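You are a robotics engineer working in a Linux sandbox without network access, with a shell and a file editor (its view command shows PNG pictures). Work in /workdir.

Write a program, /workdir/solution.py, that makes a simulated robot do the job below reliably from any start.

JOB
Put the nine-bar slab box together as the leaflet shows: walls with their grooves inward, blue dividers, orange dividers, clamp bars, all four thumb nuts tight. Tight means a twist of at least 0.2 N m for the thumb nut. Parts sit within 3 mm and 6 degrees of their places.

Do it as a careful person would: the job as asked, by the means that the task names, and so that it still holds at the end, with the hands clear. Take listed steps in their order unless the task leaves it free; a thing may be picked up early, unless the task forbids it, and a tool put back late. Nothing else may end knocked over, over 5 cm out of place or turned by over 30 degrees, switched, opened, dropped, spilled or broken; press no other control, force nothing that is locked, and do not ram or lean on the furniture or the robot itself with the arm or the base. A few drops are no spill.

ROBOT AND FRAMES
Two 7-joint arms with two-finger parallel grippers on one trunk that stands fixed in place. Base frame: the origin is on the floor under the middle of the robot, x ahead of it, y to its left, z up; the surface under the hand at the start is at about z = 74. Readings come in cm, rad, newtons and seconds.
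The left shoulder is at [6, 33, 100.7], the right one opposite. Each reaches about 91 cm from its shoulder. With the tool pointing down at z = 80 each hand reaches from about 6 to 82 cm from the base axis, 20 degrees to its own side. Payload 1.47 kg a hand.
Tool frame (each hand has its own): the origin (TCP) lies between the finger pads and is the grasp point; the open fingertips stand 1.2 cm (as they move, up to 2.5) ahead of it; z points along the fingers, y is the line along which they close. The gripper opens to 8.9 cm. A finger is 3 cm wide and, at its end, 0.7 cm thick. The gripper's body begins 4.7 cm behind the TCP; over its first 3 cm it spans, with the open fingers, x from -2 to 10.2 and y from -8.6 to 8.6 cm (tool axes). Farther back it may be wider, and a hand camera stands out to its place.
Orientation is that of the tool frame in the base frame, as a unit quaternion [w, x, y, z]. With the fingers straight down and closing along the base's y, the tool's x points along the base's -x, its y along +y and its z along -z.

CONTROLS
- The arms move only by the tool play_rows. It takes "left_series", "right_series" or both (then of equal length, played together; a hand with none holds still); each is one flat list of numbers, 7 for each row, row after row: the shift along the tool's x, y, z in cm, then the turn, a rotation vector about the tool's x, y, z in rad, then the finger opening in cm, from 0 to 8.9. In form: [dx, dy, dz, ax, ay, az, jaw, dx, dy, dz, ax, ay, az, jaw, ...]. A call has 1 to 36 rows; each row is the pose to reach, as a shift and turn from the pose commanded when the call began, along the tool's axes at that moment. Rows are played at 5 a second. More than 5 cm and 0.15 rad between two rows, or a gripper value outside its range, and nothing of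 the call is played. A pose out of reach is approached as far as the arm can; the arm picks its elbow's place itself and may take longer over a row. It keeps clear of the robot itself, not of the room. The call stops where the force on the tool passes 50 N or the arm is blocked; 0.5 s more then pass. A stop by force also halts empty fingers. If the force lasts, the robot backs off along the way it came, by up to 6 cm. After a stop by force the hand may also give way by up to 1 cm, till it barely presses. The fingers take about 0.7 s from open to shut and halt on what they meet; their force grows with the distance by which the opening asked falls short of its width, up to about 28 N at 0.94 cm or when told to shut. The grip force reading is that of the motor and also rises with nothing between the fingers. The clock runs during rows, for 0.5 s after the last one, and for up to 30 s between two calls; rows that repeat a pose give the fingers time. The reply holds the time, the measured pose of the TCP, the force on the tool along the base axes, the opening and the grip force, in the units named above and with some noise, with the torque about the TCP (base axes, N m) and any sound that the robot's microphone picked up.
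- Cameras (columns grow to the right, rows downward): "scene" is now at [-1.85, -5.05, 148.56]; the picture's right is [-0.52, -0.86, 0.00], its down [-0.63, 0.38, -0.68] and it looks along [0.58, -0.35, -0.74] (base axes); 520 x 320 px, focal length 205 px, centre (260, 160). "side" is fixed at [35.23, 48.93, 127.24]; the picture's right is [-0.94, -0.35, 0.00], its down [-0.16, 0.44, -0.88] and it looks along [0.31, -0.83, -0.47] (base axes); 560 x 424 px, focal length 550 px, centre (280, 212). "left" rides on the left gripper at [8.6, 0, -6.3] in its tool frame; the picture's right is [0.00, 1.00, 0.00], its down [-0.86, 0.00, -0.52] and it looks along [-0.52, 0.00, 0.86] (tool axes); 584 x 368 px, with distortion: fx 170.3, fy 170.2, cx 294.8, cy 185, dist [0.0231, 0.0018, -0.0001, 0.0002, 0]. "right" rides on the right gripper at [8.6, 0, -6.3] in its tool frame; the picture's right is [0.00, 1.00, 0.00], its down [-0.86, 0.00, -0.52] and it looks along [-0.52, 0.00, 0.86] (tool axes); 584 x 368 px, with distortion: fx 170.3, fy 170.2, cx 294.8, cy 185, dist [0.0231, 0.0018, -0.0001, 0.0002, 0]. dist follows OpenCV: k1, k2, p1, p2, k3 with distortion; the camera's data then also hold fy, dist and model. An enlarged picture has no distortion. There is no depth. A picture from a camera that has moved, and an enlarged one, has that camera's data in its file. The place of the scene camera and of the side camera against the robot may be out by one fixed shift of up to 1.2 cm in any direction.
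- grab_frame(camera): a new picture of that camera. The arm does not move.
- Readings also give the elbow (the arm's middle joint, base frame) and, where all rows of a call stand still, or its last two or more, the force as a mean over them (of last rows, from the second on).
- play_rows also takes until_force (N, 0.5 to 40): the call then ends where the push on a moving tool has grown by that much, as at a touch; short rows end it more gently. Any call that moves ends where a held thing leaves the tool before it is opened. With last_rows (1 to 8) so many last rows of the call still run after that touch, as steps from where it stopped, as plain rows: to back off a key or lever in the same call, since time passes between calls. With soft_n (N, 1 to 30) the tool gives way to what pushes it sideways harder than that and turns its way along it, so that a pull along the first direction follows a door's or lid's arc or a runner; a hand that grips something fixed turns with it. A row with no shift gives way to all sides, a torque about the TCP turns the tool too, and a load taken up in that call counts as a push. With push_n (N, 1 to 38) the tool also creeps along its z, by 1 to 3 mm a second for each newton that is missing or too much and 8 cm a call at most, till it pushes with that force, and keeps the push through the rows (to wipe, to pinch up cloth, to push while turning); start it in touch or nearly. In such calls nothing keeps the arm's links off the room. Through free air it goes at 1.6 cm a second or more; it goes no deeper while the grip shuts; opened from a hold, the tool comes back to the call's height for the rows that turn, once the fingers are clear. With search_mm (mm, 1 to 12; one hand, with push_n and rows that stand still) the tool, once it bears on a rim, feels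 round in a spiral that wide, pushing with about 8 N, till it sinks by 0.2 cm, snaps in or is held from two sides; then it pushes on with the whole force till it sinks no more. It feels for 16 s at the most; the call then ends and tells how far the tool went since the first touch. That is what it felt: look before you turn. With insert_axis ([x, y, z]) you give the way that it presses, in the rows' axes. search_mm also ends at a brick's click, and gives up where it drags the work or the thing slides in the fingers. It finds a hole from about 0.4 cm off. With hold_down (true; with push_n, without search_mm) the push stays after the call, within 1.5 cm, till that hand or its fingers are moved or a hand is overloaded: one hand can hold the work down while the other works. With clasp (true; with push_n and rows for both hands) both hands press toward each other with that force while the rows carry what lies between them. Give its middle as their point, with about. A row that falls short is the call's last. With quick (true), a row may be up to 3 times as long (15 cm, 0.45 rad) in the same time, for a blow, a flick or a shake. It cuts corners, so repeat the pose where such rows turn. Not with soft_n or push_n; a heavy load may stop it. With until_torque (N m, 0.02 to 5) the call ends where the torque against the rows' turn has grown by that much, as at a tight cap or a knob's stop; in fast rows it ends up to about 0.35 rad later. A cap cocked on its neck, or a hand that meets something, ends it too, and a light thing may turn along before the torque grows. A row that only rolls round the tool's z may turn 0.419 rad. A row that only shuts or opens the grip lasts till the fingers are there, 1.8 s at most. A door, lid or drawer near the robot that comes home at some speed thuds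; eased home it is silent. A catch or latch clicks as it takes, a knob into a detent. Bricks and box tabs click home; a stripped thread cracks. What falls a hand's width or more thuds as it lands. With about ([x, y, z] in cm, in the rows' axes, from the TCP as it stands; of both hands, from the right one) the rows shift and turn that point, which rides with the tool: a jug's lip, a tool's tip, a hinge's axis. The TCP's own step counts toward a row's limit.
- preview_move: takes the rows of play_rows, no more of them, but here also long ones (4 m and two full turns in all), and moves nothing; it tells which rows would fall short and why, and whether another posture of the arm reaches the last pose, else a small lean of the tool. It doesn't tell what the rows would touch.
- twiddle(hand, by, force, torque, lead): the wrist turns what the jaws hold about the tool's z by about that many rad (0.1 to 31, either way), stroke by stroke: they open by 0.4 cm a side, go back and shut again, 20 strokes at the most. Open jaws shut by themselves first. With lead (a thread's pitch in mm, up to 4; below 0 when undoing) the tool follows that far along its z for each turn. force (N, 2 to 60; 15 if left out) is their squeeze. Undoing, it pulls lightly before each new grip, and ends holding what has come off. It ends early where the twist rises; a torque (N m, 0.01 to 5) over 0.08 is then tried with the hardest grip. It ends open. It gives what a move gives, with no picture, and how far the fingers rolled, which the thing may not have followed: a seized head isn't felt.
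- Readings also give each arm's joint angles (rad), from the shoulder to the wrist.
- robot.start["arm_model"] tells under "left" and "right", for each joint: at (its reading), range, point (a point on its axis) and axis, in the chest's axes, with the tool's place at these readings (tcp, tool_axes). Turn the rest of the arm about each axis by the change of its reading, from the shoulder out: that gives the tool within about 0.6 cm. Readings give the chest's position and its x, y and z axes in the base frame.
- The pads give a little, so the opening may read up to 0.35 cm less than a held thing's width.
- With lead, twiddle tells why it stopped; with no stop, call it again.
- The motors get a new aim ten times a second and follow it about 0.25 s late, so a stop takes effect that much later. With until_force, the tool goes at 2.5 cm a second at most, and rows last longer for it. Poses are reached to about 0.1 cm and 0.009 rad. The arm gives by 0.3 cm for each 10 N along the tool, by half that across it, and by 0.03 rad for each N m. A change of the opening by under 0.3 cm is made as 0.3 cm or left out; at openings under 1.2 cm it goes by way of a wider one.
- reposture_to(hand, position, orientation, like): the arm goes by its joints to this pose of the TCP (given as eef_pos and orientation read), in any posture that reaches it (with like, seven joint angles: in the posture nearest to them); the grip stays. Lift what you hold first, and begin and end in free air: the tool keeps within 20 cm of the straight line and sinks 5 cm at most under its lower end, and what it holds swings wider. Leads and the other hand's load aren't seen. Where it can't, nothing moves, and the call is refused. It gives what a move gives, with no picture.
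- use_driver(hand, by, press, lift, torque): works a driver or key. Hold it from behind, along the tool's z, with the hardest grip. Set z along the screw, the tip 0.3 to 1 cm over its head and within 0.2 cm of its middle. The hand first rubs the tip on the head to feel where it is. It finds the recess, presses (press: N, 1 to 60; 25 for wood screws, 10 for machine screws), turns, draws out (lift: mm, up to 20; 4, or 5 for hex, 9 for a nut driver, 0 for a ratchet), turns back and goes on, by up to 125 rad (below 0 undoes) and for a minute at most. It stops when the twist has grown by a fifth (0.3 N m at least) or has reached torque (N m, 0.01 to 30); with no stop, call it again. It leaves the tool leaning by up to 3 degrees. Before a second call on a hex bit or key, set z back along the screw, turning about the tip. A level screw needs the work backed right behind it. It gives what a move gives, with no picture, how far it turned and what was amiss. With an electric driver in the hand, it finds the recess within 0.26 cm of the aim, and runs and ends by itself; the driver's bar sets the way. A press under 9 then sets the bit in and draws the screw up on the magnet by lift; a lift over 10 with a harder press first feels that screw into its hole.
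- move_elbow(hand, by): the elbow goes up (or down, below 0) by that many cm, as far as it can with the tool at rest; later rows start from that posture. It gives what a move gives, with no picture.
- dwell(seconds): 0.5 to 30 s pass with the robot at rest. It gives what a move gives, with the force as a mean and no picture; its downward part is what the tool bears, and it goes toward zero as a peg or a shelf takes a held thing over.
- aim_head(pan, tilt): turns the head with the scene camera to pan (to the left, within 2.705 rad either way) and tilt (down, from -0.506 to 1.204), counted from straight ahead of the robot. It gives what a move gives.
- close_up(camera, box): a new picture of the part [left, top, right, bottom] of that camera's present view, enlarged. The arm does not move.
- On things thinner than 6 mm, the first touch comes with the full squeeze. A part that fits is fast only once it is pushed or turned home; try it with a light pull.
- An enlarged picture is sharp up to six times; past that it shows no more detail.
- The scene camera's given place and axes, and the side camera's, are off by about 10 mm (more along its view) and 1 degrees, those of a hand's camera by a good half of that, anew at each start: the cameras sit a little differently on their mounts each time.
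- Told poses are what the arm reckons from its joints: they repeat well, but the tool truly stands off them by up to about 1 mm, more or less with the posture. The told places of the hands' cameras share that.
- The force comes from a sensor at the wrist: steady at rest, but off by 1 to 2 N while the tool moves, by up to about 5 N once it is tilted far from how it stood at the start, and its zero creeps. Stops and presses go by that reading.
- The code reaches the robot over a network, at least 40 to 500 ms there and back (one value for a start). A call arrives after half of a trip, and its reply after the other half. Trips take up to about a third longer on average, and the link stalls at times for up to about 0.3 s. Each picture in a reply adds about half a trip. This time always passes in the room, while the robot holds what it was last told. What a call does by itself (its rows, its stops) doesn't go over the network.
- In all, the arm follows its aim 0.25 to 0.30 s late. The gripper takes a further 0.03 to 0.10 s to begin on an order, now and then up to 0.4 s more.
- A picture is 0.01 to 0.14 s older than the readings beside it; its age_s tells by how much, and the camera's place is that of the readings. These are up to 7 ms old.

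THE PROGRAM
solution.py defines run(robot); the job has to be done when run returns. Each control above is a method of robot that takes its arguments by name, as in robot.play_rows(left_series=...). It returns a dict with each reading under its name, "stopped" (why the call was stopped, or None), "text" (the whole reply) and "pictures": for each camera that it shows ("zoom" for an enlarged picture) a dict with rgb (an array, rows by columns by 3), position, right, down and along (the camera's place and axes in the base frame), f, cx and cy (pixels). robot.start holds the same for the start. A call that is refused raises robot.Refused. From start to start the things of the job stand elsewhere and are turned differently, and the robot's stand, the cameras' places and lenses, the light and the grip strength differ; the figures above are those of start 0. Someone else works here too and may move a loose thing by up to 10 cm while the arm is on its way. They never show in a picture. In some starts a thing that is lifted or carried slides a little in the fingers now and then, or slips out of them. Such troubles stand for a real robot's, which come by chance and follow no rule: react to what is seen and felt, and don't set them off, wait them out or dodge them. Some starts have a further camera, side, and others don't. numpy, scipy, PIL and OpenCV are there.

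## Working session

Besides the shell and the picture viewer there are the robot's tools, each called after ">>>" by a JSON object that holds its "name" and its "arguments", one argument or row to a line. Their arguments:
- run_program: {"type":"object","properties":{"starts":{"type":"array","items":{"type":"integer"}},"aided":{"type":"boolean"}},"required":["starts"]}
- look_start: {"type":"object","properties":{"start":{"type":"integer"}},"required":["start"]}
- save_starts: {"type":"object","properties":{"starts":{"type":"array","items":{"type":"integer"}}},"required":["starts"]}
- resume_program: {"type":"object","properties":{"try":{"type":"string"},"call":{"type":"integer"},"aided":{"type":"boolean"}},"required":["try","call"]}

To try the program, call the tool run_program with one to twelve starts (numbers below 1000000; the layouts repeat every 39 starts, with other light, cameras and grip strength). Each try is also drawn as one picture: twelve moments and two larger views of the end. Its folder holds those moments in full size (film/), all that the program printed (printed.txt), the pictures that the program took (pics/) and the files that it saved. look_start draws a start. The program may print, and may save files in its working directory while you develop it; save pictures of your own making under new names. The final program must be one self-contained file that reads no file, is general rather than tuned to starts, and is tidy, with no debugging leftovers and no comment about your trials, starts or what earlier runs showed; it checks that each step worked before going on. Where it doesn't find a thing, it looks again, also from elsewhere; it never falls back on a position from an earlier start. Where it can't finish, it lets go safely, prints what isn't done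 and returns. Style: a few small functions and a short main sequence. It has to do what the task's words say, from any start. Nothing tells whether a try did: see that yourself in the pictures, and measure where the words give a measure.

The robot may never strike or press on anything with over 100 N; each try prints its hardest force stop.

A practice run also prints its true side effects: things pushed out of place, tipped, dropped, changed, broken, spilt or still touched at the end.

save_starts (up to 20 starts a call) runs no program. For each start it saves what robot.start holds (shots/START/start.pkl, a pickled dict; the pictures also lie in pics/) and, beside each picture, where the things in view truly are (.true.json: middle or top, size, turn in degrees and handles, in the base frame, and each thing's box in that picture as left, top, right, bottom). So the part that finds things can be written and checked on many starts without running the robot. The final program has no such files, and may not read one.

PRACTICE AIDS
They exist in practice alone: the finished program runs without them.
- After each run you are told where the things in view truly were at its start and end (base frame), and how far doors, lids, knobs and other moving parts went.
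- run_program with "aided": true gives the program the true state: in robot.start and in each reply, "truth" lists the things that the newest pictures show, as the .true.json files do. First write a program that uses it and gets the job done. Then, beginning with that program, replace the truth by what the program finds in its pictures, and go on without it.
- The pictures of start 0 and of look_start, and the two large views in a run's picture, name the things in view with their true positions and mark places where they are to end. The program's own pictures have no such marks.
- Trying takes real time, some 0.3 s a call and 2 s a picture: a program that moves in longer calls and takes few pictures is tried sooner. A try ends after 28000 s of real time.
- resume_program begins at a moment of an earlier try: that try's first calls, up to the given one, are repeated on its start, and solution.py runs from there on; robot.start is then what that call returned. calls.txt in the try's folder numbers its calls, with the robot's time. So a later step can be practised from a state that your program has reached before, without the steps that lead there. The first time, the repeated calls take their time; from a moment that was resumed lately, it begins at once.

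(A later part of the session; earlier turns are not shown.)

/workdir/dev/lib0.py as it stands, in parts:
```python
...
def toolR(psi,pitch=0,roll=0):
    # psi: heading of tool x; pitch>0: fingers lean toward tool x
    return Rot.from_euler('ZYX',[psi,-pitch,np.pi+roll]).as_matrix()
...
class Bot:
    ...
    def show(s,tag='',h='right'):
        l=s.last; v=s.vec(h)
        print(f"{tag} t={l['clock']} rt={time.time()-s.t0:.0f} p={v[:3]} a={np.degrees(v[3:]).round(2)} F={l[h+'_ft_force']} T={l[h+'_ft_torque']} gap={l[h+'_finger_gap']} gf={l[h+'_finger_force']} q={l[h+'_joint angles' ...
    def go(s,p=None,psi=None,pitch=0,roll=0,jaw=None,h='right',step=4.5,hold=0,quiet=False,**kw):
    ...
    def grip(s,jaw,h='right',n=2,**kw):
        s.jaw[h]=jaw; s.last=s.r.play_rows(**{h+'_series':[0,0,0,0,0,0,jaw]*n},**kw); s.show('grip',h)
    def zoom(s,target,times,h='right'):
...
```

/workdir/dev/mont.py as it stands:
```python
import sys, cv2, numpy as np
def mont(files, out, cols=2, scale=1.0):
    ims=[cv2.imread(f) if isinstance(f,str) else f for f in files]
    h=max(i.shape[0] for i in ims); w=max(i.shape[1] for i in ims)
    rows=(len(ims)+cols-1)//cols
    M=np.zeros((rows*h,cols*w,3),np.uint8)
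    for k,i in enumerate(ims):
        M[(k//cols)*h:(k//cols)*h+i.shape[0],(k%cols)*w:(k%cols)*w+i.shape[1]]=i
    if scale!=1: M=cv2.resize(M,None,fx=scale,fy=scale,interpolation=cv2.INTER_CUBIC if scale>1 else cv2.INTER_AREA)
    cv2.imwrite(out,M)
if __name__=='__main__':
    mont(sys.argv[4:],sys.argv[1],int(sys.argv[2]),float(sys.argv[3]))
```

```bash
cd /workdir; cat > dev/short.py <<'E'
import sys,re
for l in open(sys.argv[1]):
    l=re.sub(r" q=\[[^\]]*\]","",l) if len(sys.argv)<3 else l
    l=re.sub(r" T=\[[^\]]*\]| rt=\d+| stop=None| \[\]|; the commanded pose now lies on the row's line, as far along as the tool got|'hardest press[^']*', |'stops so far: \d+'|, \"stopped in.*\"","",l)
    l=l.replace("the force on the tool changed by as much as was asked","touch").replace(" (right hand)","")
    print(re.sub(r" +"," ",l.rstrip())[:260])
E
python3 dev/short.py runs/005_start0/printed.txt | sed -n 13,72p
```

```text
go t=44.2 p=[ 55.31 -26.11 85.07] a=[71.2 0.12 -0.23] F=[0.1, 0.1, 0.1] gap=5.0 gf=0.1
go t=45.8 p=[ 55.36 -26.15 76.63] a=[71.04 -0. 0. ] F=[0.1, 0.0, 0.1] gap=5.0 gf=0.0
grip t=47.5 p=[ 55.35 -26.18 76.61] a=[71.04 0.03 -0.16] F=[0.7, -0.5, 1.3] gap=2.2 gf=27.9
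go t=48.5 p=[ 55.29 -26.1 79.95] a=[71.04 -0.03 0.16] F=[0.3, 0.0, -1.0] gap=2.2 gf=27.9
go t=51.9 p=[ 51.1 -35.75 79.98] a=[49.03 0.04 0.36] F=[0.0, 0.0, -1.0] gap=2.2 gf=28.0 stop=stopped in row 5: the arm was blocked (upper arm on something outside); the commanded pose is now the measured one ['the right upper arm leant on something, up to 39 N
go t=54.7 p=[ 51.15 -36.72 79.37] a=[45.54 0.14 0.93] F=[0.2, -0.1, -1.3] gap=2.2 gf=27.7 stop=stopped in row 1: the arm was blocked (upper arm on something outside); the commanded pose is now the measured one ['the right upper arm leant on something, up to 58
grip t=56.1 p=[ 51.15 -36.68 79.39] a=[45.64 0.25 0.89] F=[0.0, -0.1, 0.2] gap=3.92 gf=0.2 []
go t=58.1 p=[ 51.6 -37.02 80.04] a=[43.69 0.28 1. ] F=[0.2, -0.1, 0.3] gap=3.92 gf=0.2 stop=stopped in row 2: the arm was blocked (upper arm on something outside); the commanded pose is now the measured one ['the right upper arm leant on something, up to 36 N'
go t=60.3 p=[ 63.1 -38.78 88. ] a=[ 0.11 -0.23 0.11] F=[0.4, -0.2, 0.3] gap=3.92 gf=0.0 []
go t=61.9 p=[ 63.09 -38.82 80. ] a=[-0.11 0.34 -0.23] F=[0.2, -0.2, 0.1] gap=3.95 gf=0.1 []
grip t=63.5 p=[ 63.09 -38.83 80.01] a=[-0.11 0.34 -0.11] F=[0.1, 0.2, 0.5] gap=2.2 gf=28.2 []
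go t=67.1 p=[ 56.23 -38.85 80.04] a=[-1.03 0.34 0.12] F=[3.2, 0.2, 0.2] gap=2.27 gf=27.3 []
go t=68.1 p=[ 56.16 -38.92 80.03] a=[-0.23 -0.23 -0.12] F=[2.2, -1.6, 0.3] gap=2.33 gf=27.9 []
grip t=69.5 p=[ 56.02 -38.71 80.05] a=[ 1.15 -0.23 -0.11] F=[0.2, 0.2, 0.3] gap=3.95 gf=0.0 []
go t=70.9 p=[ 56.09 -38.84 90.06] a=[-0.11 0. -0.23] F=[0.2, -0.3, 0.1] gap=3.95 gf=0.1 []
go t=73.3 p=[ 64.06 -28.03 97. ] a=[-0.11 -0.23 -0. ] F=[0.1, 0.1, 0.2] gap=3.95 gf=0.0 []
go t=75.6 p=[ 64.05 -28.04 97.01] a=[-0.11 0.11 0.34] F=[0.2, -0.2, 0.4] gap=3.95 gf=0.0 []
 truth [([65.4, -29.0, 78.1], -93.0, 0)]
go t=77.5 p=[ 68.87 -45.11 85.98] a=[ 0. -0.23 0. ] F=[0.0, -0.2, 0.0] gap=2.75 gf=0.0 []
go t=79.0 p=[ 69.04 -45. 82.7 ] a=[ 0. 0.11 -0.11] F=[0.5, 0.1, 0.7] gap=2.75 gf=0.0 []
go t=81.3 p=[ 68.79 -45.11 78.83] a=[-0. -0.11 -0.11] F=[-0.1, -0.1, 0.3] gap=2.75 gf=0.2 []
grip t=82.9 p=[ 68.79 -45.11 78.86] a=[ 0. -0.11 0. ] F=[-0.1, -0.1, 0.8] gap=1.2 gf=27.9 []
go t=85.8 p=[ 68.93 -45.11 86.02] a=[-0. -0.11 0. ] F=[0.2, 0.0, -0.9] gap=1.2 gf=27.5 []
 truth [([68.9, -11.7, 77.1], 0.0, 0), ([69.0, -45.1, 84.3], -180.0, 0)]
go t=88.0 p=[ 65.97 -45.13 87.89] a=[-0. 0.46 0.11] F=[0.3, -0.1, -0.7] gap=1.2 gf=28.2 []
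go t=91.5 p=[ 72.12 -28.33 87.95] a=[90. -0.16 0. ] F=[0.3, -0.1, -0.9] gap=1.2 gf=28.2 []
go t=93.4 p=[ 72.21 -28.44 85.02] a=[90. -0.08 0.08] F=[0.3, 0.3, -0.8] gap=1.2 gf=28.5 []
go t=94.4 p=[ 72.2 -28.46 85.1 ] a=[90. -0.08 0.08] F=[0.2, -0.1, -1.1] gap=1.2 gf=27.8 []
go t=100.0 p=[ 72.26 -28.29 79.44] a=[90. 0.08 -0.08] F=[0.1, 0.4, 2.9] gap=1.2 gf=28.3 []
 truth [([68.9, -11.7, 77.1], 0.0, 0), ([72.2, -28.1, 77.7], -90.0, 0)]
 truth [([65.4, -29.0, 78.1], -93.0, 0)]
grip t=101.4 p=[ 72.19 -28.37 79.25] a=[90. 0.24 -0.08] F=[0.3, 0.2, 0.3] gap=2.65 gf=0.1 []
go t=102.6 p=[ 72.18 -28.36 87.95] a=[90. 0.24 -0.08] F=[0.2, 0.1, -0.3] gap=2.65 gf=0.0 []
go t=106.5 p=[ 68.9 -11.78 85.93] a=[ 0.11 -0. -0.34] F=[0.4, -0.3, 0.1] gap=2.65 gf=0.1 []
go t=108.1 p=[ 68.81 -11.65 82.47] a=[ 0.34 -0.23 0. ] F=[-0.1, 0.1, 0.2] gap=2.65 gf=0.0 []
go t=110.3 p=[ 68.95 -11.64 79.09] a=[-0.23 -0.11 -0. ] F=[0.2, 0.0, 0.2] gap=2.65 gf=0.1 []
grip t=112.1 p=[ 68.96 -11.65 79.11] a=[-0.23 -0.11 -0. ] F=[0.2, 0.1, 0.2] gap=1.2 gf=28.4 []
go t=114.8 p=[ 68.87 -11.72 86. ] a=[-0.23 -0.11 -0. ] F=[0.2, 0.1, -0.8] gap=1.2 gf=28.3 []
 truth [([68.8, -11.7, 84.0], 0.0, 0), ([72.2, -28.1, 77.7], -90.0, 0)]
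go t=117.0 p=[ 66.04 -11.68 87.82] a=[0.23 0.34 0.11] F=[0.4, 0.0, -0.8] gap=1.2 gf=28.1 []
go t=120.4 p=[ 56.47 -28.35 88.1 ] a=[90. -0. -0.16] F=[0.3, 0.1, -0.9] gap=1.2 gf=27.6 []
go t=122.2 p=[ 56.75 -28.52 85.07] a=[89.84 -0. 0.16] F=[0.3, 0.1, -0.9] gap=1.2 gf=27.9 []
go t=123.2 p=[ 56.56 -28.37 85.03] a=[89.84 -0. 0.16] F=[0.3, -0.2, -0.9] gap=1.2 gf=28.2 []
go t=126.8 p=[ 56.58 -28.54 82.88] a=[90. -0.41 0.08] F=[0.3, -1.9, -0.9] gap=1.2 gf=27.7 stop=stopped in row 10: touch []
 truth [([56.5, -28.5, 80.9], 90.0, 12), ([72.2, -28.1, 77.7], -90.0, 0)]
 truth [([65.4, -29.0, 78.1], -93.0, 0)]
grip t=128.2 p=[ 56.56 -28.39 82.92] a=[90.16 -0.08 -0.24] F=[0.3, 0.0, 0.2] gap=2.65 gf=0.0 []
go t=129.6 p=[ 56.6 -28.39 88.08] a=[90.16 0.08 0.24] F=[0.2, 0.1, 0.4] gap=2.65 gf=0.1 []
go t=133.5 p=[ 68.94 -49.42 85.99] a=[-0.34 -0.11 0.11] F=[0.1, 0.2, 0.2] gap=2.65 gf=0.1 []
go t=135.1 p=[ 68.82 -49.48 82.52] a=[ 0.34 -0.11 0. ] F=[0.4, 0.0, 0.3] gap=2.65 gf=0.0 []
go t=137.3 p=[ 68.95 -49.34 78.99] a=[-0.23 0.34 -0.34] F=[0.3, 0.1, 0.3] gap=2.65 gf=0.1 []
grip t=138.7 p=[ 68.91 -49.36 78.97] a=[-0.23 0.34 -0.34] F=[-0.1, 0.2, 0.9] gap=1.2 gf=28.1 []
go t=141.7 p=[ 68.95 -49.41 85.94] a=[-0.23 -0.34 0.23] F=[0.5, -0.1, -0.6] gap=1.2 gf=28.0 []
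 truth [([68.9, -7.4, 77.1], 0.0, 0), ([68.9, -49.3, 84.1], 180.0, 1)]
go t=143.1 p=[ 65.93 -49.4 87.99] a=[ 0.34 -0. -0.11] F=[0.0, -0.5, -0.7] gap=1.2 gf=27.5 []
go t=144.7 p=[ 64.42 -38.28 88. ] a=[ 0.11 0.11 -0.11] F=[0.4, 0.2, -0.6] gap=1.2 gf=27.7 []
go t=145.8 p=[ 64.38 -38.34 85. ] a=[-0. 0.34 0.11] F=[0.5, -0.5, -0.6] gap=1.2 gf=28.4 []
go t=146.8 p=[ 64.48 -38.29 85.01] a=[ 0. -0.34 0. ] F=[0.3, 0.4, -0.7] gap=1.2 gf=28.3 []
go t=150.3 p=[ 64.45 -38.23 83.17] a=[-0.11 -0.57 -0. ] F=[0.3, -0.1, -0.5] gap=1.2 gf=28.0 stop=stopped in row 9: touch []
 truth [([68.9, -7.4, 77.1], 0.0, 0), ([64.5, -38.2, 81.4], 180.0, 12)]
```

```bash
cd /workdir; sed -n 1,23p runs/005_start0/printed.txt | sed -E 's/ F=.*q=/ q=/; s/ +/ /g' | cut -c1-125; sed -n 17p runs/005_start0/printed.txt | cut -c200-700; ls runs/005_start0/film; python3 dev/mont.py /tmp/m.png 4 0.7 $(ls runs/005_start0/pics/*zoom.png | head -7) runs/005_start0/film/02*
```

```text
go t=6.2 rt=5 p=[ 61.98 -34.99 99.99] a=[-90. -0.08 -0.08] q=[-0.759, 0.421, 0.901, 1.564, -0.333, 1.321, 1.752] stop=None []
go t=9.2 rt=8 p=[ 62.01 -30.01 97.05] a=[-135.23 0.04 0.11] q=[-0.588, 0.401, 0.777, 1.632, -0.298, 1.23, 2.609] stop=None []
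go t=13.4 rt=12 p=[ 65.93 -27.93 97.03] a=[-44.56 -0.04 0.11] q=[-0.597, 0.66, 0.988, 1.403, -0.55, 1.367, 1.178] stop=None [
go t=16.4 rt=15 p=[ 70.07 -28.03 96.97] a=[ 0. -0. 0.11] q=[-0.475, 0.857, 1.026, 1.112, -0.702, 1.51, 0.401] stop=None []
go t=19.5 rt=18 p=[ 66. -28. 97.] a=[44.92 -0.26 -0.02] q=[-0.689, 0.799, 1.218, 1.379, -0.745, 1.463, -0.288] stop=None []
go t=22.5 rt=21 p=[ 61.96 -21.97 99.96] a=[90. -0. -0.32] q=[-0.744, 0.806, 1.436, 1.485, -0.803, 1.529, -0.897] stop=None []
go t=25.6 rt=24 p=[ 61.99 -26.04 97.01] a=[135.23 0.11 0.04] q=[-0.859, 0.932, 1.529, 1.559, -0.93, 1.546, -1.682] stop=None 
go t=28.6 rt=27 p=[ 61.97 -21.99 95. ] a=[89.61 20.03 -0.09] q=[-0.969, 0.998, 1.511, 1.679, -0.717, 1.251, -0.965] stop=None
go t=31.0 rt=30 p=[ 62.08 -22.09 95.02] a=[ 90.08 -20.12 0.42] q=[-0.463, 0.775, 1.189, 1.452, -0.97, 1.642, -0.81] stop=None
go t=33.1 rt=32 p=[ 61.92 -21.89 94.95] a=[90.24 0.04 19.71] q=[-0.384, 1.007, 1.206, 1.018, -0.728, 1.888, -1.009] stop=None
go t=35.7 rt=34 p=[ 66.04 -36.04 88.06] a=[44.92 0.11 -0.04] q=[-0.845, 0.873, 1.14, 1.538, -0.817, 1.267, -0.372] stop=None 
go t=39.6 rt=37 p=[ 65.99 -20.99 87.88] a=[-45.18 -0.17 -0.19] q=[-0.443, 0.764, 0.897, 1.491, -0.62, 1.192, 1.34] stop=None 
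go t=44.2 rt=40 p=[ 55.31 -26.11 85.07] a=[71.2 0.12 -0.23] q=[-1.044, 0.792, 1.368, 2.035, -0.895, 1.108, -0.497] stop=None 
go t=45.8 rt=42 p=[ 55.36 -26.15 76.63] a=[71.04 -0. 0. ] q=[-0.929, 0.908, 1.175, 2.049, -1.061, 0.984, -0.415] stop=None []
grip t=47.5 rt=43 p=[ 55.35 -26.18 76.61] a=[71.04 0.03 -0.16] q=[-0.93, 0.908, 1.173, 2.051, -1.063, 0.981, -0.414] stop=Non
go t=48.5 rt=44 p=[ 55.29 -26.1 79.95] a=[71.04 -0.03 0.16] q=[-0.97, 0.855, 1.244, 2.049, -0.984, 1.03, -0.452] stop=None []
go t=51.9 rt=49 p=[ 51.1 -35.75 79.98] a=[49.03 0.04 0.36] q=[-1.306, 0.737, 1.3, 2.232, -0.932, 0.932, -0.271] stop=stopped 
go t=54.7 rt=52 p=[ 51.15 -36.72 79.37] a=[45.54 0.14 0.93] q=[-1.304, 0.735, 1.267, 2.227, -0.922, 0.915, -0.241] stop=stopp
grip t=56.1 rt=53 p=[ 51.15 -36.68 79.39] a=[45.64 0.25 0.89] q=[-1.306, 0.735, 1.269, 2.227, -0.922, 0.913, -0.241] stop=Non
go t=58.1 rt=54 p=[ 51.6 -37.02 80.04] a=[43.69 0.28 1. ] q=[-1.307, 0.724, 1.272, 2.21, -0.895, 0.922, -0.232] stop=stopped 
go t=60.3 rt=55 p=[ 63.1 -38.78 88. ] a=[ 0.11 -0.23 0.11] q=[-0.937, 0.731, 1.077, 1.684, -0.691, 1.164, 0.325] stop=None ['
go t=61.9 rt=56 p=[ 63.09 -38.82 80. ] a=[-0.11 0.34 -0.23] q=[-0.888, 0.833, 0.972, 1.747, -0.81, 1.009, 0.398] stop=None ['
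grip t=63.5 rt=58 p=[ 63.09 -38.83 80.01] a=[-0.11 0.34 -0.11] q=[-0.888, 0.833, 0.972, 1.747, -0.81, 1.009, 0.396] stop=None
t hand): the arm was blocked (upper arm on something outside); the commanded pose is now the measured one ['the right upper arm leant on something, up to 39 N', 'stops so far: 1', 'stopped in row 5 (right hand): the arm was blocked (upper arm on something outside); the commanded pose is now the measured one']
00_0s.png
01_19s.png
02_40s.png
03_63s.png
04_81s.png
05_100s.png
06_120s.png
07_143s.png
08_169s.png
09_211s.png
10_248s.png
11_285s.png
```

View /tmp/m.png

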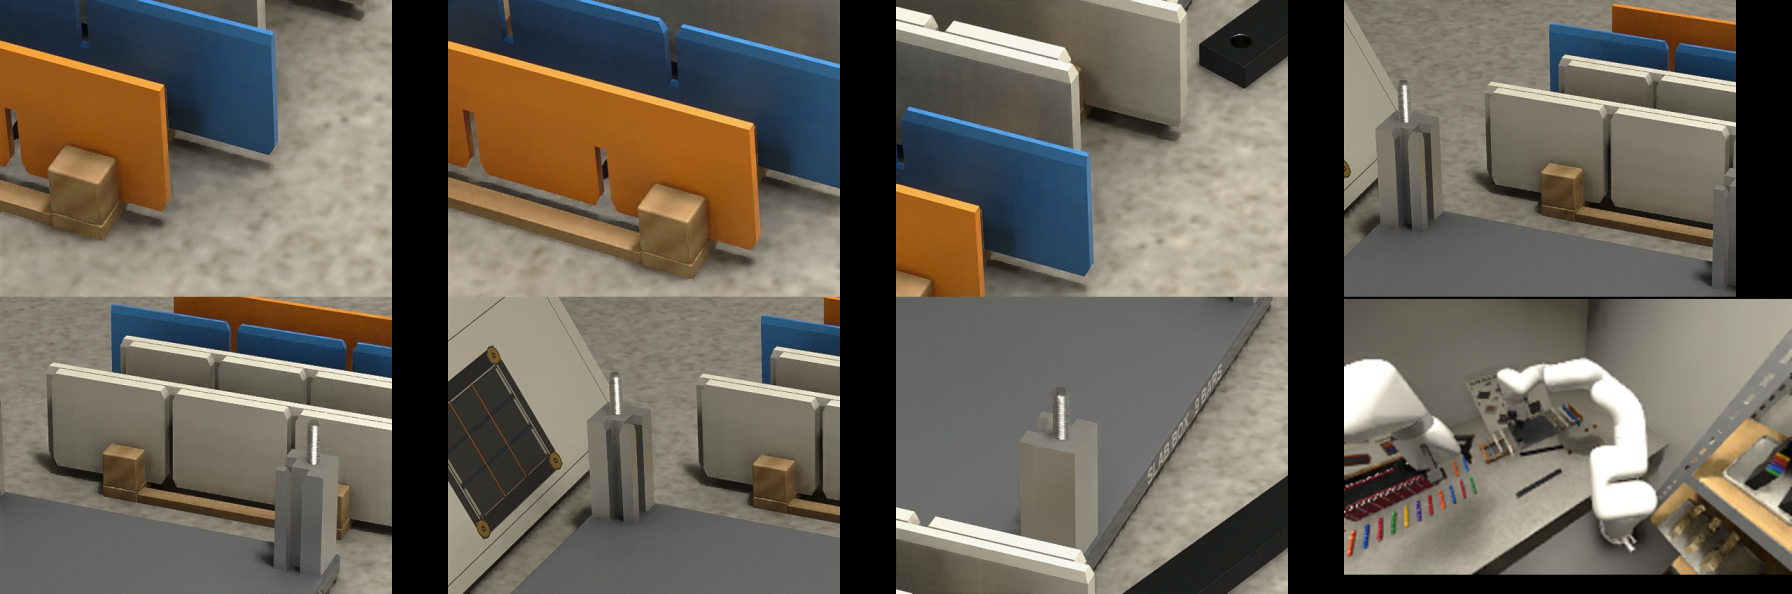

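```bash
cd /workdir; cat > solution.py <<'E'
import sys; sys.path.insert(0,'/workdir/dev')
from lib0 import *
def tr(b,name):
    print('   truth',[(t['centre'],t['yaw'],t['tilt']) for t in b.last['truth'] if t['name']==name])
def quat(R):
    q=Rot.from_matrix(R).as_quat(); return [float(q[3]),*map(float,q[:3])]
def run(robot):
    b=Bot(robot); g=lambda: robot.grab_frame(camera='right')
    b.last=robot.move_elbow(hand='right',by=10); b.show('elbow')
    b.last=robot.reposture_to(hand='right',position=[55,-33,100],orientation=quat(toolR(np.radians(-90))),like=[0,0.1,0,1.8,0,1.2,1.57]); b.show('repo')
    for p,psi in (([62,-35,100],-90),([66,-28,97],45),([62,-26,97],135),([55,-26,85],71),([43,-50,80],20),([59,-70,80],-90),([60,-28,90],0),([68.9,0,86],0),([40,-15,80],90),([60,-28,90],0)):
        b.go(p,psi,jaw=0)
    b.last=robot.move_elbow(hand='right',by=10); b.show('elbow')
    for i in range(3): b.last=robot.play_rows(right_series=[0,0,0,0,0,0,0]); b.show('zero')
    for i in range(8): b.last=robot.play_rows(right_series=[0,0.03,0,0,0,0,0]); b.show('y.03')
    for i in range(5): b.last=robot.play_rows(right_series=[0,-0.03,0,0,0,0,0]); b.show('y-.03')
    for i in range(6): b.last=robot.play_rows(right_series=[0.03,0,0,0,0,0,0]); b.show('x.03')
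    for i in range(8): b.last=robot.play_rows(right_series=[0,0,0.3,0,0,0,0]); b.show('z.3')
    b.go([54.6,-55.1,88],0); b.go([54.6,-55.1,82],-90,jaw=4.5); g(); b.go([54.6,-55.1,76.65],-90); b.grip(0); b.go([54.6,-55.1,87],-90); b.zoom([54.6,-55.1,85],6)
    b.go([62.9,-39,87],0); b.go([62.9,-39,85.3],0); b.zoom([62.9,-39,82.5],4); tr(b,'thumb nut')
    b.go([62.9,-39,83],0,step=0.1,until_force=3); tr(b,'thumb nut'); b.zoom([62.9,-39,82.5],4)
    b.last=robot.play_rows(right_series=[0]*7*5,push_n=5); b.show('push'); tr(b,'thumb nut')
    for i in range(7):
        b.last=robot.twiddle(hand='right',by=6.28 if i==0 else 31,force=15,torque=0.35,lead=1.0); b.show('tw'); tr(b,'thumb nut'); b.zoom([62.9,-39,82],4); tr(b,'slab box base')
        print(list(b.last))
        if b.last['stopped']: break
E
```

```text
(no output)
```

>>> {"name": "run_program", "arguments": {
  "starts": [0],
  "aided": true
}}

```text
start 0: the program ran to its end; ended at 509 s after 70 calls; force stops 0; side effects: none; picture: runs/006_start0/film.png
truly, at the start (base frame, cm): slab box base middle [71.4, -28.4, 78.1], turned -90.0 degrees; long wall middle [68.9, -11.7, 77.1], turned 0.0 degrees; long wall middle [68.9, -45.1, 77.1], turned -180.0 degrees; short wall middle [68.9, -7.4, 77.1], turned 0.0 degrees; short wall middle [68.9, -49.4, 77.1], turned -180.0 degrees; blue divider middle [68.9, -3.4, 77.1], turned 0.0 degrees; blue divider middle [68.9, -53.4, 77.1], turned -180.0 degrees; orange divider middle [68.9, 0.1, 77.1], turned 0.0 degrees; orange divider middle [68.9, -56.9, 77.1], turned -180.0 degrees; clamp bar middle [55.3, -26.1, 74.5], turned 71.0 degrees; clamp bar middle [39.1, -16.6, 74.5], turned 91.0 degrees; thumb nut middle [46.1, -37.8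, 74.6], turned 155.0 degrees; thumb nut middle [86.6, 3.0, 74.6], turned -80.0 degrees; thumb nut middle [54.2, -61.1, 74.6], turned 164.0 degrees; thumb nut middle [54.6, -55.1, 74.6], turned -68.0 degrees; green soap strip middle [54.9, 9.8, 74.7], turned 0.0 degrees
truly, at the end (base frame, cm): slab box base middle [70.8, -28.4, 78.1], turned -93.0 degrees; long wall middle [68.9, -11.7, 77.1], turned 0.0 degrees; long wall middle [68.9, -45.1, 77.1], turned -180.0 degrees; short wall middle [68.9, -7.4, 77.1], turned 0.0 degrees; short wall middle [68.9, -49.4, 77.1], turned -180.0 degrees; blue divider middle [68.9, -3.4, 77.1], turned 0.0 degrees; blue divider middle [68.9, -53.4, 77.1], turned -180.0 degrees; orange divider middle [68.9, 0.1, 77.1], turned 0.0 degrees; orange divider middle [68.9, -56.9, 77.1], turned -180.0 degrees; clamp bar middle [55.3, -26.1, 74.5], turned 71.0 degrees; clamp bar middle [39.1, -16.6, 74.5], turned 91.0 degrees; thumb nut middle [46.1, -37.8, 74.6], turned 155.0 degrees; thumb nut middle [86.6, 3.0, 74.6], turned -80.0 degrees; thumb nut middle [54.2, -61.1, 74.6], turned 164.0 degrees; thumb nut middle [61.8, -38.6, 81.8], turned 16.0 degrees; slab box leaflet middle [93.1, -27.1, 87.3], turned -89.0 degrees
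164, 0.48, 0.073, 1.798, -0.052, 0.874, -0.597] stop=None ['fingers rolled: 7.365', 'strokes: 7']
   truth [([46.1, -37.8, 74.6], 155.0, 0), ([86.6, 3.0, 74.6], -80.0, 0), ([54.2, -61.1, 74.6], 164.0, 0), ([62.3, -38.8, 81.8], 18.0, 0)]
   truth [([71.0, -28.4, 78.1], -91.0, 0)]
['stopped', 'text', 'clock', 'left_eef_pos', 'left_orientation', 'left_ft_force', 'left_mean force', 'left_ft_torque', 'left_finger_gap', 'left_finger_force', 'left_joint angles', 'left_elbow', 'right_eef_pos', 'right_orientation', 'right_ft_force', 'right_mean force', 'right_ft_torque', 'right_finger_gap', 'right_finger_force', 'right_joint angles', 'right_elbow', 'chest position', 'chest axes', 'head pan, tilt', 'fingers rolled', 'strokes', 'truth', 'pictures']
tw t=446.1 rt=452 p=[ 61.91 -38.67  82.9 ] a=[-118.25    0.55   -0.2 ] F=[0.2, -0.1, 0.4] T=[0.0, 0.03, 0.0] gap=3.8 gf=0.0 q=[0.239, 0.503, -0.382, 1.817, 0.225, 0.873, 1.817] stop=None ['fingers rolled: 15.184', 'strokes: 9']
   truth [([46.1, -37.8, 74.6], 155.0, 0), ([86.6, 3.0, 74.6], -80.0, 0), ([54.2, -61.1, 74.6], 164.0, 0), ([61.9, -38.6, 81.8], 17.0, 0)]
   truth [([70.8, -28.4, 78.1], -92.0, 0)]
['stopped', 'text', 'clock', 'left_eef_pos', 'left_orientation', 'left_ft_force', 'left_mean force', 'left_ft_torque', 'left_finger_gap', 'left_finger_force', 'left_joint angles', 'left_elbow', 'right_eef_pos', 'right_orientation', 'right_ft_force', 'right_mean force', 'right_ft_torque', 'right_finger_gap', 'right_finger_force', 'right_joint angles', 'right_elbow', 'chest position', 'chest axes', 'head pan, tilt', 'fingers rolled', 'strokes', 'truth', 'pictures']
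tw t=508.4 rt=516 p=[ 61.87 -38.56  82.67] a=[28.96  0.02 -0.36] F=[0.3, -0.1, 0.4] T=[0.0, 0.05, 0.01] gap=3.8 gf=0.0 q=[-0.136, 0.466, 0.044, 1.838, -0.033, 0.834, -0.583] stop=None ['fingers rolled: 7.889', 'strokes: 7']
   truth [([46.1, -37.8, 74.6], 155.0, 0), ([86.6, 3.0, 74.6], -80.0, 0), ([54.2, -61.1, 74.6], 164.0, 0), ([61.8, -38.6, 81.8], 16.0, 0)]
   truth [([70.8, -28.4, 78.1], -93.0, 0)]
['stopped', 'text', 'clock', 'left_eef_pos', 'left_orientation', 'left_ft_force', 'left_mean force', 'left_ft_torque', 'left_finger_gap', 'left_finger_force', 'left_joint angles', 'left_elbow', 'right_eef_pos', 'right_orientation', 'right_ft_force', 'right_mean force', 'right_ft_torque', 'right_finger_gap', 'right_finger_force', 'right_joint angles', 'right_elbow', 'chest position', 'chest axes', 'head pan, tilt', 'fingers rolled', 'strokes', 'truth', 'pictures']
```

```bash
cd /workdir; sed -n 1,43p runs/006_start0/printed.txt | sed -E 's/ F=.*q=/ q=/; s/ +/ /g; s/stop=None \[\]//; s/ t=.* p=/ /' | cut -c1-175
```

```text
elbow [ 47.91 -45.71 106.91] a=[-180. -0. 0.] q=[-1.073, -0.19, 0.703, 1.901, 0.126, 1.389, 2.74] stop=None ['right hand out of reach, approached as far as the arm can: row 1'
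repo [ 55. -33.02 100. ] a=[-89.92 -0.24 -0.08] q=[-0.272, 0.052, 0.278, 1.887, -0.01, 1.208, 1.578] 
go [ 61.99 -35.03 99.99] a=[-90. 0.41 0.24] q=[-0.253, 0.295, 0.258, 1.581, -0.086, 1.272, 1.592] 
go [ 66.01 -27.97 97.1 ] a=[45.03 0.09 0.21] q=[-0.36, 0.524, 0.6, 1.41, -0.293, 1.299, -0.531] 
go [ 61.94 -26.03 96.94] a=[134.97 -0.11 -0.04] q=[-0.618, 0.463, 0.922, 1.62, -0.386, 1.25, -1.981] 
go [ 55.02 -25.96 84.98] a=[70.78 -0.05 0.32] q=[-0.543, 0.314, 0.719, 2.093, -0.276, 0.834, -0.895] 
go [ 43.14 -49.97 80.11] a=[20.04 0.25 0.07] q=[-0.855, 0.108, 0.421, 2.468, -0.075, 0.574, -0.726] 
go [ 59. -70.04 80.05] a=[-89.84 0.16 0.16] q=[-0.627, 0.782, 0.023, 1.395, -0.021, 0.96, 0.972] 
go [ 60.01 -28.04 89.97] a=[-0.12 -0.23 -0.46] q=[-0.365, 0.347, 0.513, 1.841, -0.206, 1.007, 0.236] 
go [68.96 0.05 86.18] a=[ 0. -0.11 0.46] q=[0.339, 1.114, 0.414, 0.668, -0.367, 1.403, 0.592] 
go [ 40.02 -14.9 79.88] a=[90.08 0.08 -0.08] q=[-0.63, 0.093, 1.103, 2.552, -0.155, 0.552, -0.969] 
go [ 59.97 -27.99 90.07] a=[-0.11 -0.23 -0. ] q=[-0.48, 0.372, 0.644, 1.84, -0.258, 1.018, 0.271] 
elbow [ 59.98 -28.01 90.1 ] a=[ 0.11 -0. -0.11] q=[-0.283, 0.328, 0.417, 1.847, -0.157, 0.998, 0.199] stop=None ['right hand out of reach, approached as far as the arm can: ro
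zero [ 59.96 -28.02 90.08] a=[ 0.11 -0.11 -0.11] q=[-0.284, 0.328, 0.419, 1.847, -0.157, 0.998, 0.199] 
zero [ 59.96 -28.02 90.08] a=[ 0.11 -0.11 -0.11] q=[-0.283, 0.328, 0.419, 1.847, -0.157, 0.998, 0.199] 
zero [ 59.97 -28.02 90.08] a=[ 0.11 -0.11 -0.11] q=[-0.283, 0.328, 0.419, 1.847, -0.157, 0.998, 0.199] 
y.03 [ 59.97 -28.02 90.08] a=[ 0.11 -0.11 -0.11] q=[-0.284, 0.328, 0.419, 1.847, -0.157, 0.998, 0.199] 
y.03 [ 59.97 -28.02 90.08] a=[ 0.11 -0.11 -0.11] q=[-0.284, 0.328, 0.419, 1.847, -0.157, 0.998, 0.199] 
y.03 [ 59.92 -28.1 90.06] a=[-0. -0.11 -0.11] q=[-0.286, 0.326, 0.419, 1.85, -0.157, 0.998, 0.197] 
y.03 [ 60. -28.18 90.08] a=[ 0.11 -0.11 -0.11] q=[-0.284, 0.33, 0.417, 1.847, -0.157, 1.0, 0.197] 
y.03 [ 60. -28.18 90.08] a=[ 0.11 -0.11 -0.11] q=[-0.284, 0.33, 0.417, 1.847, -0.157, 1.0, 0.197] 
y.03 [ 60. -28.18 90.08] a=[ 0.11 -0.11 -0.11] q=[-0.284, 0.33, 0.417, 1.847, -0.157, 1.0, 0.197] 
y.03 [ 59.94 -28.25 90.08] a=[-0. -0.11 -0.11] q=[-0.286, 0.328, 0.417, 1.848, -0.157, 0.998, 0.195] 
y.03 [ 59.94 -28.24 90.08] a=[ 0.11 -0.11 -0.11] q=[-0.286, 0.328, 0.417, 1.848, -0.157, 0.998, 0.195] 
y-.03 [ 59.94 -28.24 90.08] a=[ 0.11 -0.11 -0.11] q=[-0.286, 0.328, 0.417, 1.848, -0.157, 0.998, 0.195] 
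y-.03 [ 59.94 -28.24 90.07] a=[ 0.11 -0.11 -0.11] q=[-0.286, 0.328, 0.417, 1.848, -0.157, 0.998, 0.195] 
y-.03 [ 60.01 -28.14 90.07] a=[ 0.11 -0.11 -0.11] q=[-0.284, 0.33, 0.417, 1.847, -0.157, 1.0, 0.197] 
y-.03 [ 60.01 -28.15 90.08] a=[ 0.11 -0.11 -0.11] q=[-0.284, 0.33, 0.417, 1.847, -0.157, 1.0, 0.197] 
y-.03 [ 60.01 -28.15 90.07] a=[ 0.11 -0.11 -0.11] q=[-0.284, 0.33, 0.417, 1.847, -0.157, 1.0, 0.197] 
x.03 [ 60.01 -28.15 90.07] a=[ 0.11 -0.11 -0.11] q=[-0.284, 0.33, 0.417, 1.847, -0.157, 1.0, 0.197] 
x.03 [ 60.01 -28.15 90.07] a=[ 0.11 -0.11 -0.11] q=[-0.284, 0.33, 0.417, 1.847, -0.157, 1.0, 0.197] 
x.03 [ 60.05 -28.06 90.03] a=[ 0.11 -0.11 -0.11] q=[-0.283, 0.332, 0.417, 1.843, -0.159, 1.0, 0.199] 
x.03 [ 60.05 -28.07 90.03] a=[ 0.11 -0.11 -0.11] q=[-0.283, 0.332, 0.417, 1.843, -0.159, 1.0, 0.199] 
x.03 [ 60.14 -28.15 90.07] a=[ 0.11 -0.11 -0.11] q=[-0.283, 0.335, 0.417, 1.84, -0.159, 1.002, 0.199] 
x.03 [ 60.14 -28.14 90.08] a=[ 0.11 -0.11 -0.11] q=[-0.283, 0.333, 0.417, 1.84, -0.159, 1.002, 0.199] 
z.3 [ 60.16 -28.11 89.74] a=[ 0.11 -0.11 -0.11] q=[-0.283, 0.339, 0.415, 1.843, -0.162, 0.995, 0.199] 
z.3 [ 60.18 -28.1 89.43] a=[ 0.11 -0.11 -0.11] q=[-0.281, 0.342, 0.414, 1.847, -0.164, 0.988, 0.201] 
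z.3 [ 60.17 -28.11 89.22] a=[ 0.11 -0.11 -0.11] q=[-0.281, 0.346, 0.414, 1.85, -0.166, 0.981, 0.202] 
z.3 [ 60.2 -28.1 88.9] a=[ 0.11 -0.11 -0.11] q=[-0.279, 0.351, 0.412, 1.854, -0.168, 0.974, 0.204] 
z.3 [ 60.19 -28.1 88.59] a=[ 0.11 -0.11 -0.11] q=[-0.278, 0.354, 0.41, 1.855, -0.169, 0.967, 0.206] 
z.3 [ 60.19 -28.1 88.26] a=[ 0.11 -0.11 -0.11] q=[-0.278, 0.36, 0.408, 1.861, -0.173, 0.96, 0.208] 
z.3 [ 60.18 -28.08 87.97] a=[ 0.11 -0.11 -0.11] q=[-0.276, 0.363, 0.407, 1.864, -0.175, 0.951, 0.209] 
z.3 [ 60.21 -28.07 87.67] a=[ 0.11 -0.11 -0.11] q=[-0.274, 0.368, 0.407, 1.866, -0.178, 0.944, 0.211] 
```

```bash
cd /workdir; python3 dev/short.py runs/006_start0/printed.txt | sed -n '44,$p' | grep -v "^\['stop" | sed -E 's/\(\[46.1.*164.0, 0\), //'; grep -m1 elbow runs/006_start0/printed.txt | cut -c200-; python3 dev/mont.py /tmp/m.png 4 0.7 $(ls runs/006_start0/pics/*zoom.png | head -4)
```

```text
go t=72.6 p=[ 54.47 -55.11 87.98] a=[0.11 0. 0.11] F=[0.1, 0.1, 0.4] gap=0.0 gf=22.1
go t=76.0 p=[ 54.66 -55.1 81.99] a=[-90.32 -0. 0.16] F=[0.3, 0.2, 0.6] gap=4.45 gf=0.0
go t=77.8 p=[ 54.57 -55.14 76.69] a=[-90.16 0.08 0.08] F=[0.2, 0.0, 0.4] gap=4.45 gf=0.1
grip t=79.2 p=[ 54.53 -55.12 76.64] a=[-89.68 0.08 0.08] F=[0.2, 0.1, 0.4] gap=2.55 gf=28.0
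go t=80.7 p=[ 54.57 -55.11 87.06] a=[-90.16 -0.08 -0.08] F=[0.0, 0.2, -0.1] gap=2.55 gf=27.5
go t=84.5 p=[ 63.06 -39.01 86.95] a=[-0. 0.11 0. ] F=[0.3, 0.1, -0.1] gap=2.55 gf=27.8
go t=85.5 p=[ 62.82 -39.02 85.36] a=[-0.11 0.23 0. ] F=[0.2, 0.0, 0.2] gap=2.55 gf=27.8
 truth [([62.7, -39.0, 83.3], 22.0, 0)]
go t=88.2 p=[ 62.84 -39.03 84.87] a=[-0.11 0.11 0.11] F=[0.4, -0.2, 0.3] gap=2.55 gf=28.0 stop=stopped in row 7: touch ["stopped in row 7: touch"]
 truth [([62.7, -39.0, 82.8], 22.0, 0)]
push t=90.4 p=[ 62.86 -38.98 84.46] a=[ 0. -0. 0.] F=[-0.6, 0.2, 2.4] gap=2.55 gf=27.9
 truth [([62.8, -39.0, 82.4], 18.0, 0)]
tw t=109.8 p=[ 62.86 -39.03 84.28] a=[-180.11 -0.11 -0.23] F=[0.4, 0.0, 0.4] gap=3.85 gf=0.0 ['fingers rolled: 6.283', 'strokes: 3']
 truth [([62.8, -39.0, 82.3], 17.0, 0)]
 truth [([71.3, -28.4, 78.1], -90.0, 0)]
tw t=170.8 p=[ 62.7 -39.1 84.07] a=[169.79 -0.58 0.06] F=[0.5, -0.2, 0.2] gap=3.85 gf=0.1 ['fingers rolled: 15.882', 'strokes: 6']
 truth [([62.7, -39.1, 82.0], -174.0, 0)]
 truth [([71.2, -28.5, 78.1], -90.0, 0)]
tw t=231.5 p=[ 62.67 -39.09 83.71] a=[168.87 -0.28 0.55] F=[0.5, 0.0, 0.2] gap=3.88 gf=0.0 ['fingers rolled: 15.708', 'strokes: 6']
 truth [([62.7, -39.1, 81.8], 19.0, 0)]
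 truth [([71.2, -28.5, 78.1], -90.0, 0)]
tw t=302.9 p=[ 62.57 -38.97 83.38] a=[-146.9 0.9 0.21] F=[0.6, 0.0, 0.2] gap=3.92 gf=0.1 ['fingers rolled: 8.674', 'strokes: 8']
 truth [([62.5, -39.0, 81.8], 18.0, 0)]
 truth [([71.1, -28.5, 78.1], -91.0, 0)]
tw t=365.0 p=[ 62.4 -38.82 83.21] a=[30.38 -0.58 0.04] F=[0.5, 0.2, 0.1] gap=3.8 gf=0.1 ['fingers rolled: 7.365', 'strokes: 7']
 truth [([62.3, -38.8, 81.8], 18.0, 0)]
 truth [([71.0, -28.4, 78.1], -91.0, 0)]
tw t=446.1 p=[ 61.91 -38.67 82.9 ] a=[-118.25 0.55 -0.2 ] F=[0.2, -0.1, 0.4] gap=3.8 gf=0.0 ['fingers rolled: 15.184', 'strokes: 9']
 truth [([61.9, -38.6, 81.8], 17.0, 0)]
 truth [([70.8, -28.4, 78.1], -92.0, 0)]
tw t=508.4 p=[ 61.87 -38.56 82.67] a=[28.96 0.02 -0.36] F=[0.3, -0.1, 0.4] gap=3.8 gf=0.0 ['fingers rolled: 7.889', 'strokes: 7']
 truth [([61.8, -38.6, 81.8], 16.0, 0)]
 truth [([70.8, -28.4, 78.1], -93.0, 0)]
t of reach, approached as far as the arm can: row 1']
```

View /tmp/m.png

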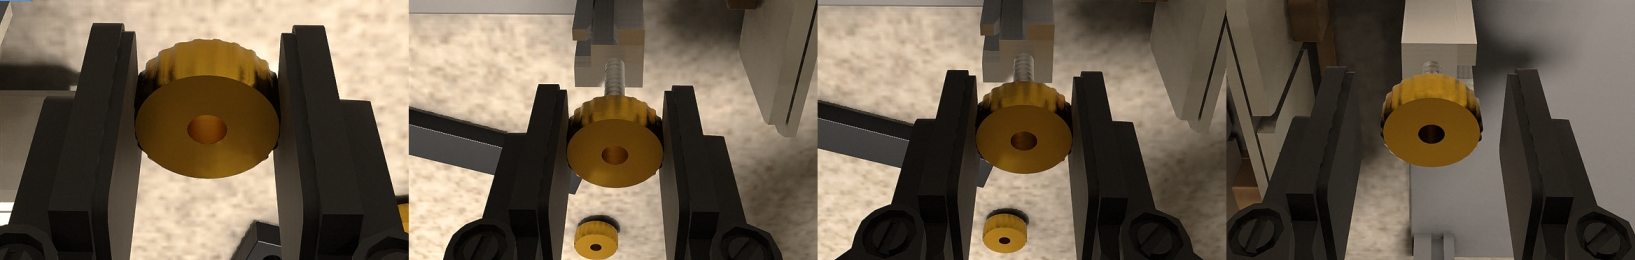

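```bash
cd /workdir; grep -n -m1 -B2 twiddle runs/006_start0/calls.txt; cat > solution.py <<'E'
import sys; sys.path.insert(0,'/workdir/dev')
from lib0 import *
def tr(b):
    print('   truth',[(t['centre'],t['yaw'],t['tilt']) for t in b.last['truth'] if t['name']=='slab box base' or t['name']=='thumb nut' and t['centre'][2]>78])
def run(robot):
    b=Bot(robot); b.show('start')
    def roll(a,dz,jaw,step=0.4,hold=0,**kw):
        n=int(np.ceil(abs(a)/step)); rows=[]
        for i in list(range(1,n+1))+[n]*hold: rows+=[0,0,dz*i/n,0,0,a*i/n,jaw]
        try: b.last=robot.play_rows(right_series=rows,**kw)
        except robot.Refused as e: print('refused',e); return False
        b.show('roll'); tr(b); return True
    if not roll(2.5,0.04,0,until_torque=0.15): roll(2.5,0,0,until_torque=0.15)
    for i in range(9):
        b.grip(3.6,n=1); roll(-5,0,3.6)
        b.last=robot.play_rows(right_series=[0,0,0.08,0,0,0,3.6,0,0,0.08,0,0,0,0]); b.show('shut')
        roll(5,0,0,until_torque=0.15)
        if b.last['stopped']: break
    b.grip(3.6,n=1); roll(-1,0,3.6); b.grip(0,n=1)
    for i in range(10):
        roll(0.03,0,0,hold=3); print(b.last.get('right_mean force'))
    roll(0.5,0,0,step=0.03,until_torque=0.3)
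    b.grip(3.6,n=1); roll(-1,0,3.6); b.grip(0,n=1)
    roll(0.5,0,0,step=0.03,until_torque=0.25)
    b.grip(3.6,n=1); roll(-.1,0,3.6); b.grip(0,n=1)
    roll(0.5,0,0,step=0.03,until_torque=0.3,push_n=6)
    b.last=robot.twiddle(hand='right',by=3,force=30,torque=0.25,lead=1.0); b.show('tw'); tr(b)
E
```

```text
55-55 88.5 s close_up
56-56 90.4 s play_rows
57:57 109.8 s twiddle
```

>>> {"name": "resume_program", "arguments": {
  "try": "006_start0",
  "call": 56,
  "aided": true
}}

```text
start 0: the program ran to its end; ended at 218 s after 52 calls; force stops 0; side effects: none; picture: runs/007_start0/film.png
truly, at the start (base frame, cm): slab box base middle [71.4, -28.4, 78.1], turned -90.0 degrees; long wall middle [68.9, -11.7, 77.1], turned 0.0 degrees; long wall middle [68.9, -45.1, 77.1], turned -180.0 degrees; short wall middle [68.9, -7.4, 77.1], turned 0.0 degrees; short wall middle [68.9, -49.4, 77.1], turned -180.0 degrees; blue divider middle [68.9, -3.4, 77.1], turned 0.0 degrees; blue divider middle [68.9, -53.4, 77.1], turned -180.0 degrees; orange divider middle [68.9, 0.1, 77.1], turned 0.0 degrees; orange divider middle [68.9, -56.9, 77.1], turned -180.0 degrees; clamp bar middle [55.3, -26.1, 74.5], turned 71.0 degrees; clamp bar middle [39.1, -16.6, 74.5], turned 91.0 degrees; thumb nut middle [46.1, -37.8, 74.6], turned 155.0 degrees; thumb nut middle [86.6, 3.0, 74.6], turned -80.0 degrees; thumb nut middle [54.2, -61.1, 74.6], turned 164.0 degrees; thumb nut middle [54.6, -55.1, 74.6], turned -68.0 degrees; green soap strip middle [54.9, 9.8, 74.7], turned 0.0 degrees
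truly, at the end (base frame, cm): slab box base middle [71.3, -28.5, 78.1], turned -90.0 degrees; long wall middle [68.9, -11.7, 77.1], turned 0.0 degrees; long wall middle [68.9, -45.1, 77.1], turned -180.0 degrees; short wall middle [68.9, -7.4, 77.1], turned 0.0 degrees; short wall middle [68.9, -49.4, 77.1], turned -180.0 degrees; blue divider middle [68.9, -3.4, 77.1], turned 0.0 degrees; blue divider middle [68.9, -53.4, 77.1], turned -180.0 degrees; orange divider middle [68.9, 0.1, 77.1], turned 0.0 degrees; orange divider middle [68.9, -56.9, 77.1], turned -180.0 degrees; clamp bar middle [55.3, -26.1, 74.5], turned 71.0 degrees; clamp bar middle [39.1, -16.6, 74.5], turned 91.0 degrees; thumb nut middle [46.1, -37.8, 74.6], turned 155.0 degrees; thumb nut middle [86.6, 3.0, 74.6], turned -80.0 degrees; thumb nut middle [54.2, -61.1, 74.6], turned 164.0 degrees; thumb nut middle [62.7, -39.0, 81.8], turned 18.0 degrees; slab box leaflet middle [93.1, -27.1, 87.3], turned -89.0 degrees
.11] stop=None []
roll t=194.5 rt=129 p=[ 62.77 -39.04  83.56] a=[-73.74  -0.18  -0.14] F=[0.6, -0.1, 0.3] T=[-0.01, 0.09, 0.0] gap=3.55 gf=0.1 q=[-0.086, 0.485, -0.024, 1.78, 0.017, 0.88, 1.169] stop=None []
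   truth [([71.3, -28.5, 78.1], -90.0, 0), ([62.7, -39.0, 81.8], 19.0, 0)]
grip t=195.8 rt=130 p=[ 62.72 -39.07  83.6 ] a=[-73.9   -0.18  -0.14] F=[0.3, 0.1, 0.2] T=[0.0, 0.1, 0.01] gap=2.6 gf=27.8 q=[-0.086, 0.482, -0.024, 1.784, 0.017, 0.88, 1.171] stop=None []
roll t=199.4 rt=136 p=[ 62.71 -39.04  83.59] a=[-88.38   0.08  -0.24] F=[0.8, 0.2, 0.3] T=[0.0, 0.1, -0.1] gap=2.52 gf=27.6 q=[-0.04, 0.482, -0.073, 1.784, 0.04, 0.88, 1.41] stop=stopped in row 10 (right hand): the torque grew by the amount asked; the commanded pose is now the measured one ['stopped in row 10 (right hand): the torque grew by the amount asked; the commanded pose is now the measured one']
   truth [([71.3, -28.5, 78.1], -90.0, 0), ([62.7, -39.0, 81.8], 19.0, 0)]
grip t=200.6 rt=137 p=[ 62.71 -39.04  83.59] a=[-88.38   0.08  -0.24] F=[0.4, 0.1, 0.3] T=[-0.03, 0.06, 0.01] gap=3.6 gf=0.0 q=[-0.04, 0.483, -0.073, 1.784, 0.04, 0.88, 1.41] stop=None []
roll t=201.7 rt=138 p=[ 62.72 -39.04  83.59] a=[-82.62   0.23  -0.26] F=[0.5, 0.1, 0.5] T=[-0.03, 0.08, 0.01] gap=3.6 gf=0.0 q=[-0.054, 0.482, -0.058, 1.784, 0.03, 0.88, 1.318] stop=None []
   truth [([71.3, -28.5, 78.1], -90.0, 0), ([62.7, -39.0, 81.8], 18.0, 0)]
grip t=202.9 rt=139 p=[ 62.71 -39.04  83.6 ] a=[-82.71   0.23  -0.26] F=[0.6, 0.1, 0.4] T=[-0.03, 0.1, 0.0] gap=2.52 gf=27.9 q=[-0.054, 0.482, -0.058, 1.784, 0.03, 0.878, 1.319] stop=None []
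roll t=205.6 rt=143 p=[ 62.71 -39.11  83.55] a=[-89.84   0.16  -0.  ] F=[0.3, 0.1, 0.6] T=[-0.03, 0.07, -0.01] gap=2.52 gf=28.2 q=[-0.035, 0.482, -0.082, 1.785, 0.045, 0.874, 1.433] stop=stopped in row 6 (right hand): the torque grew by the amount asked; the commanded pose is now the measured one ['stopped in row 6 (right hand): the torque grew by the amount asked; the commanded pose is now the measured one']
   truth [([71.3, -28.5, 78.1], -90.0, 0), ([62.7, -39.0, 81.8], 18.0, 0)]
tw t=217.5 rt=156 p=[ 62.71 -39.1   83.55] a=[-91.46   0.24   0.08] F=[0.6, -0.1, 0.4] T=[0.01, 0.1, 0.01] gap=3.85 gf=0.0 q=[-0.026, 0.482, -0.091, 1.789, 0.051, 0.873, 1.457] stop=the twist at the wrist rose to the torque asked for ['fingers rolled: 0.017', 'strokes: 2', 'stopped: the twist at the wrist rose to the torque asked for']
   truth [([71.3, -28.5, 78.1], -90.0, 0), ([62.7, -39.0, 81.8], 18.0, 0)]
```

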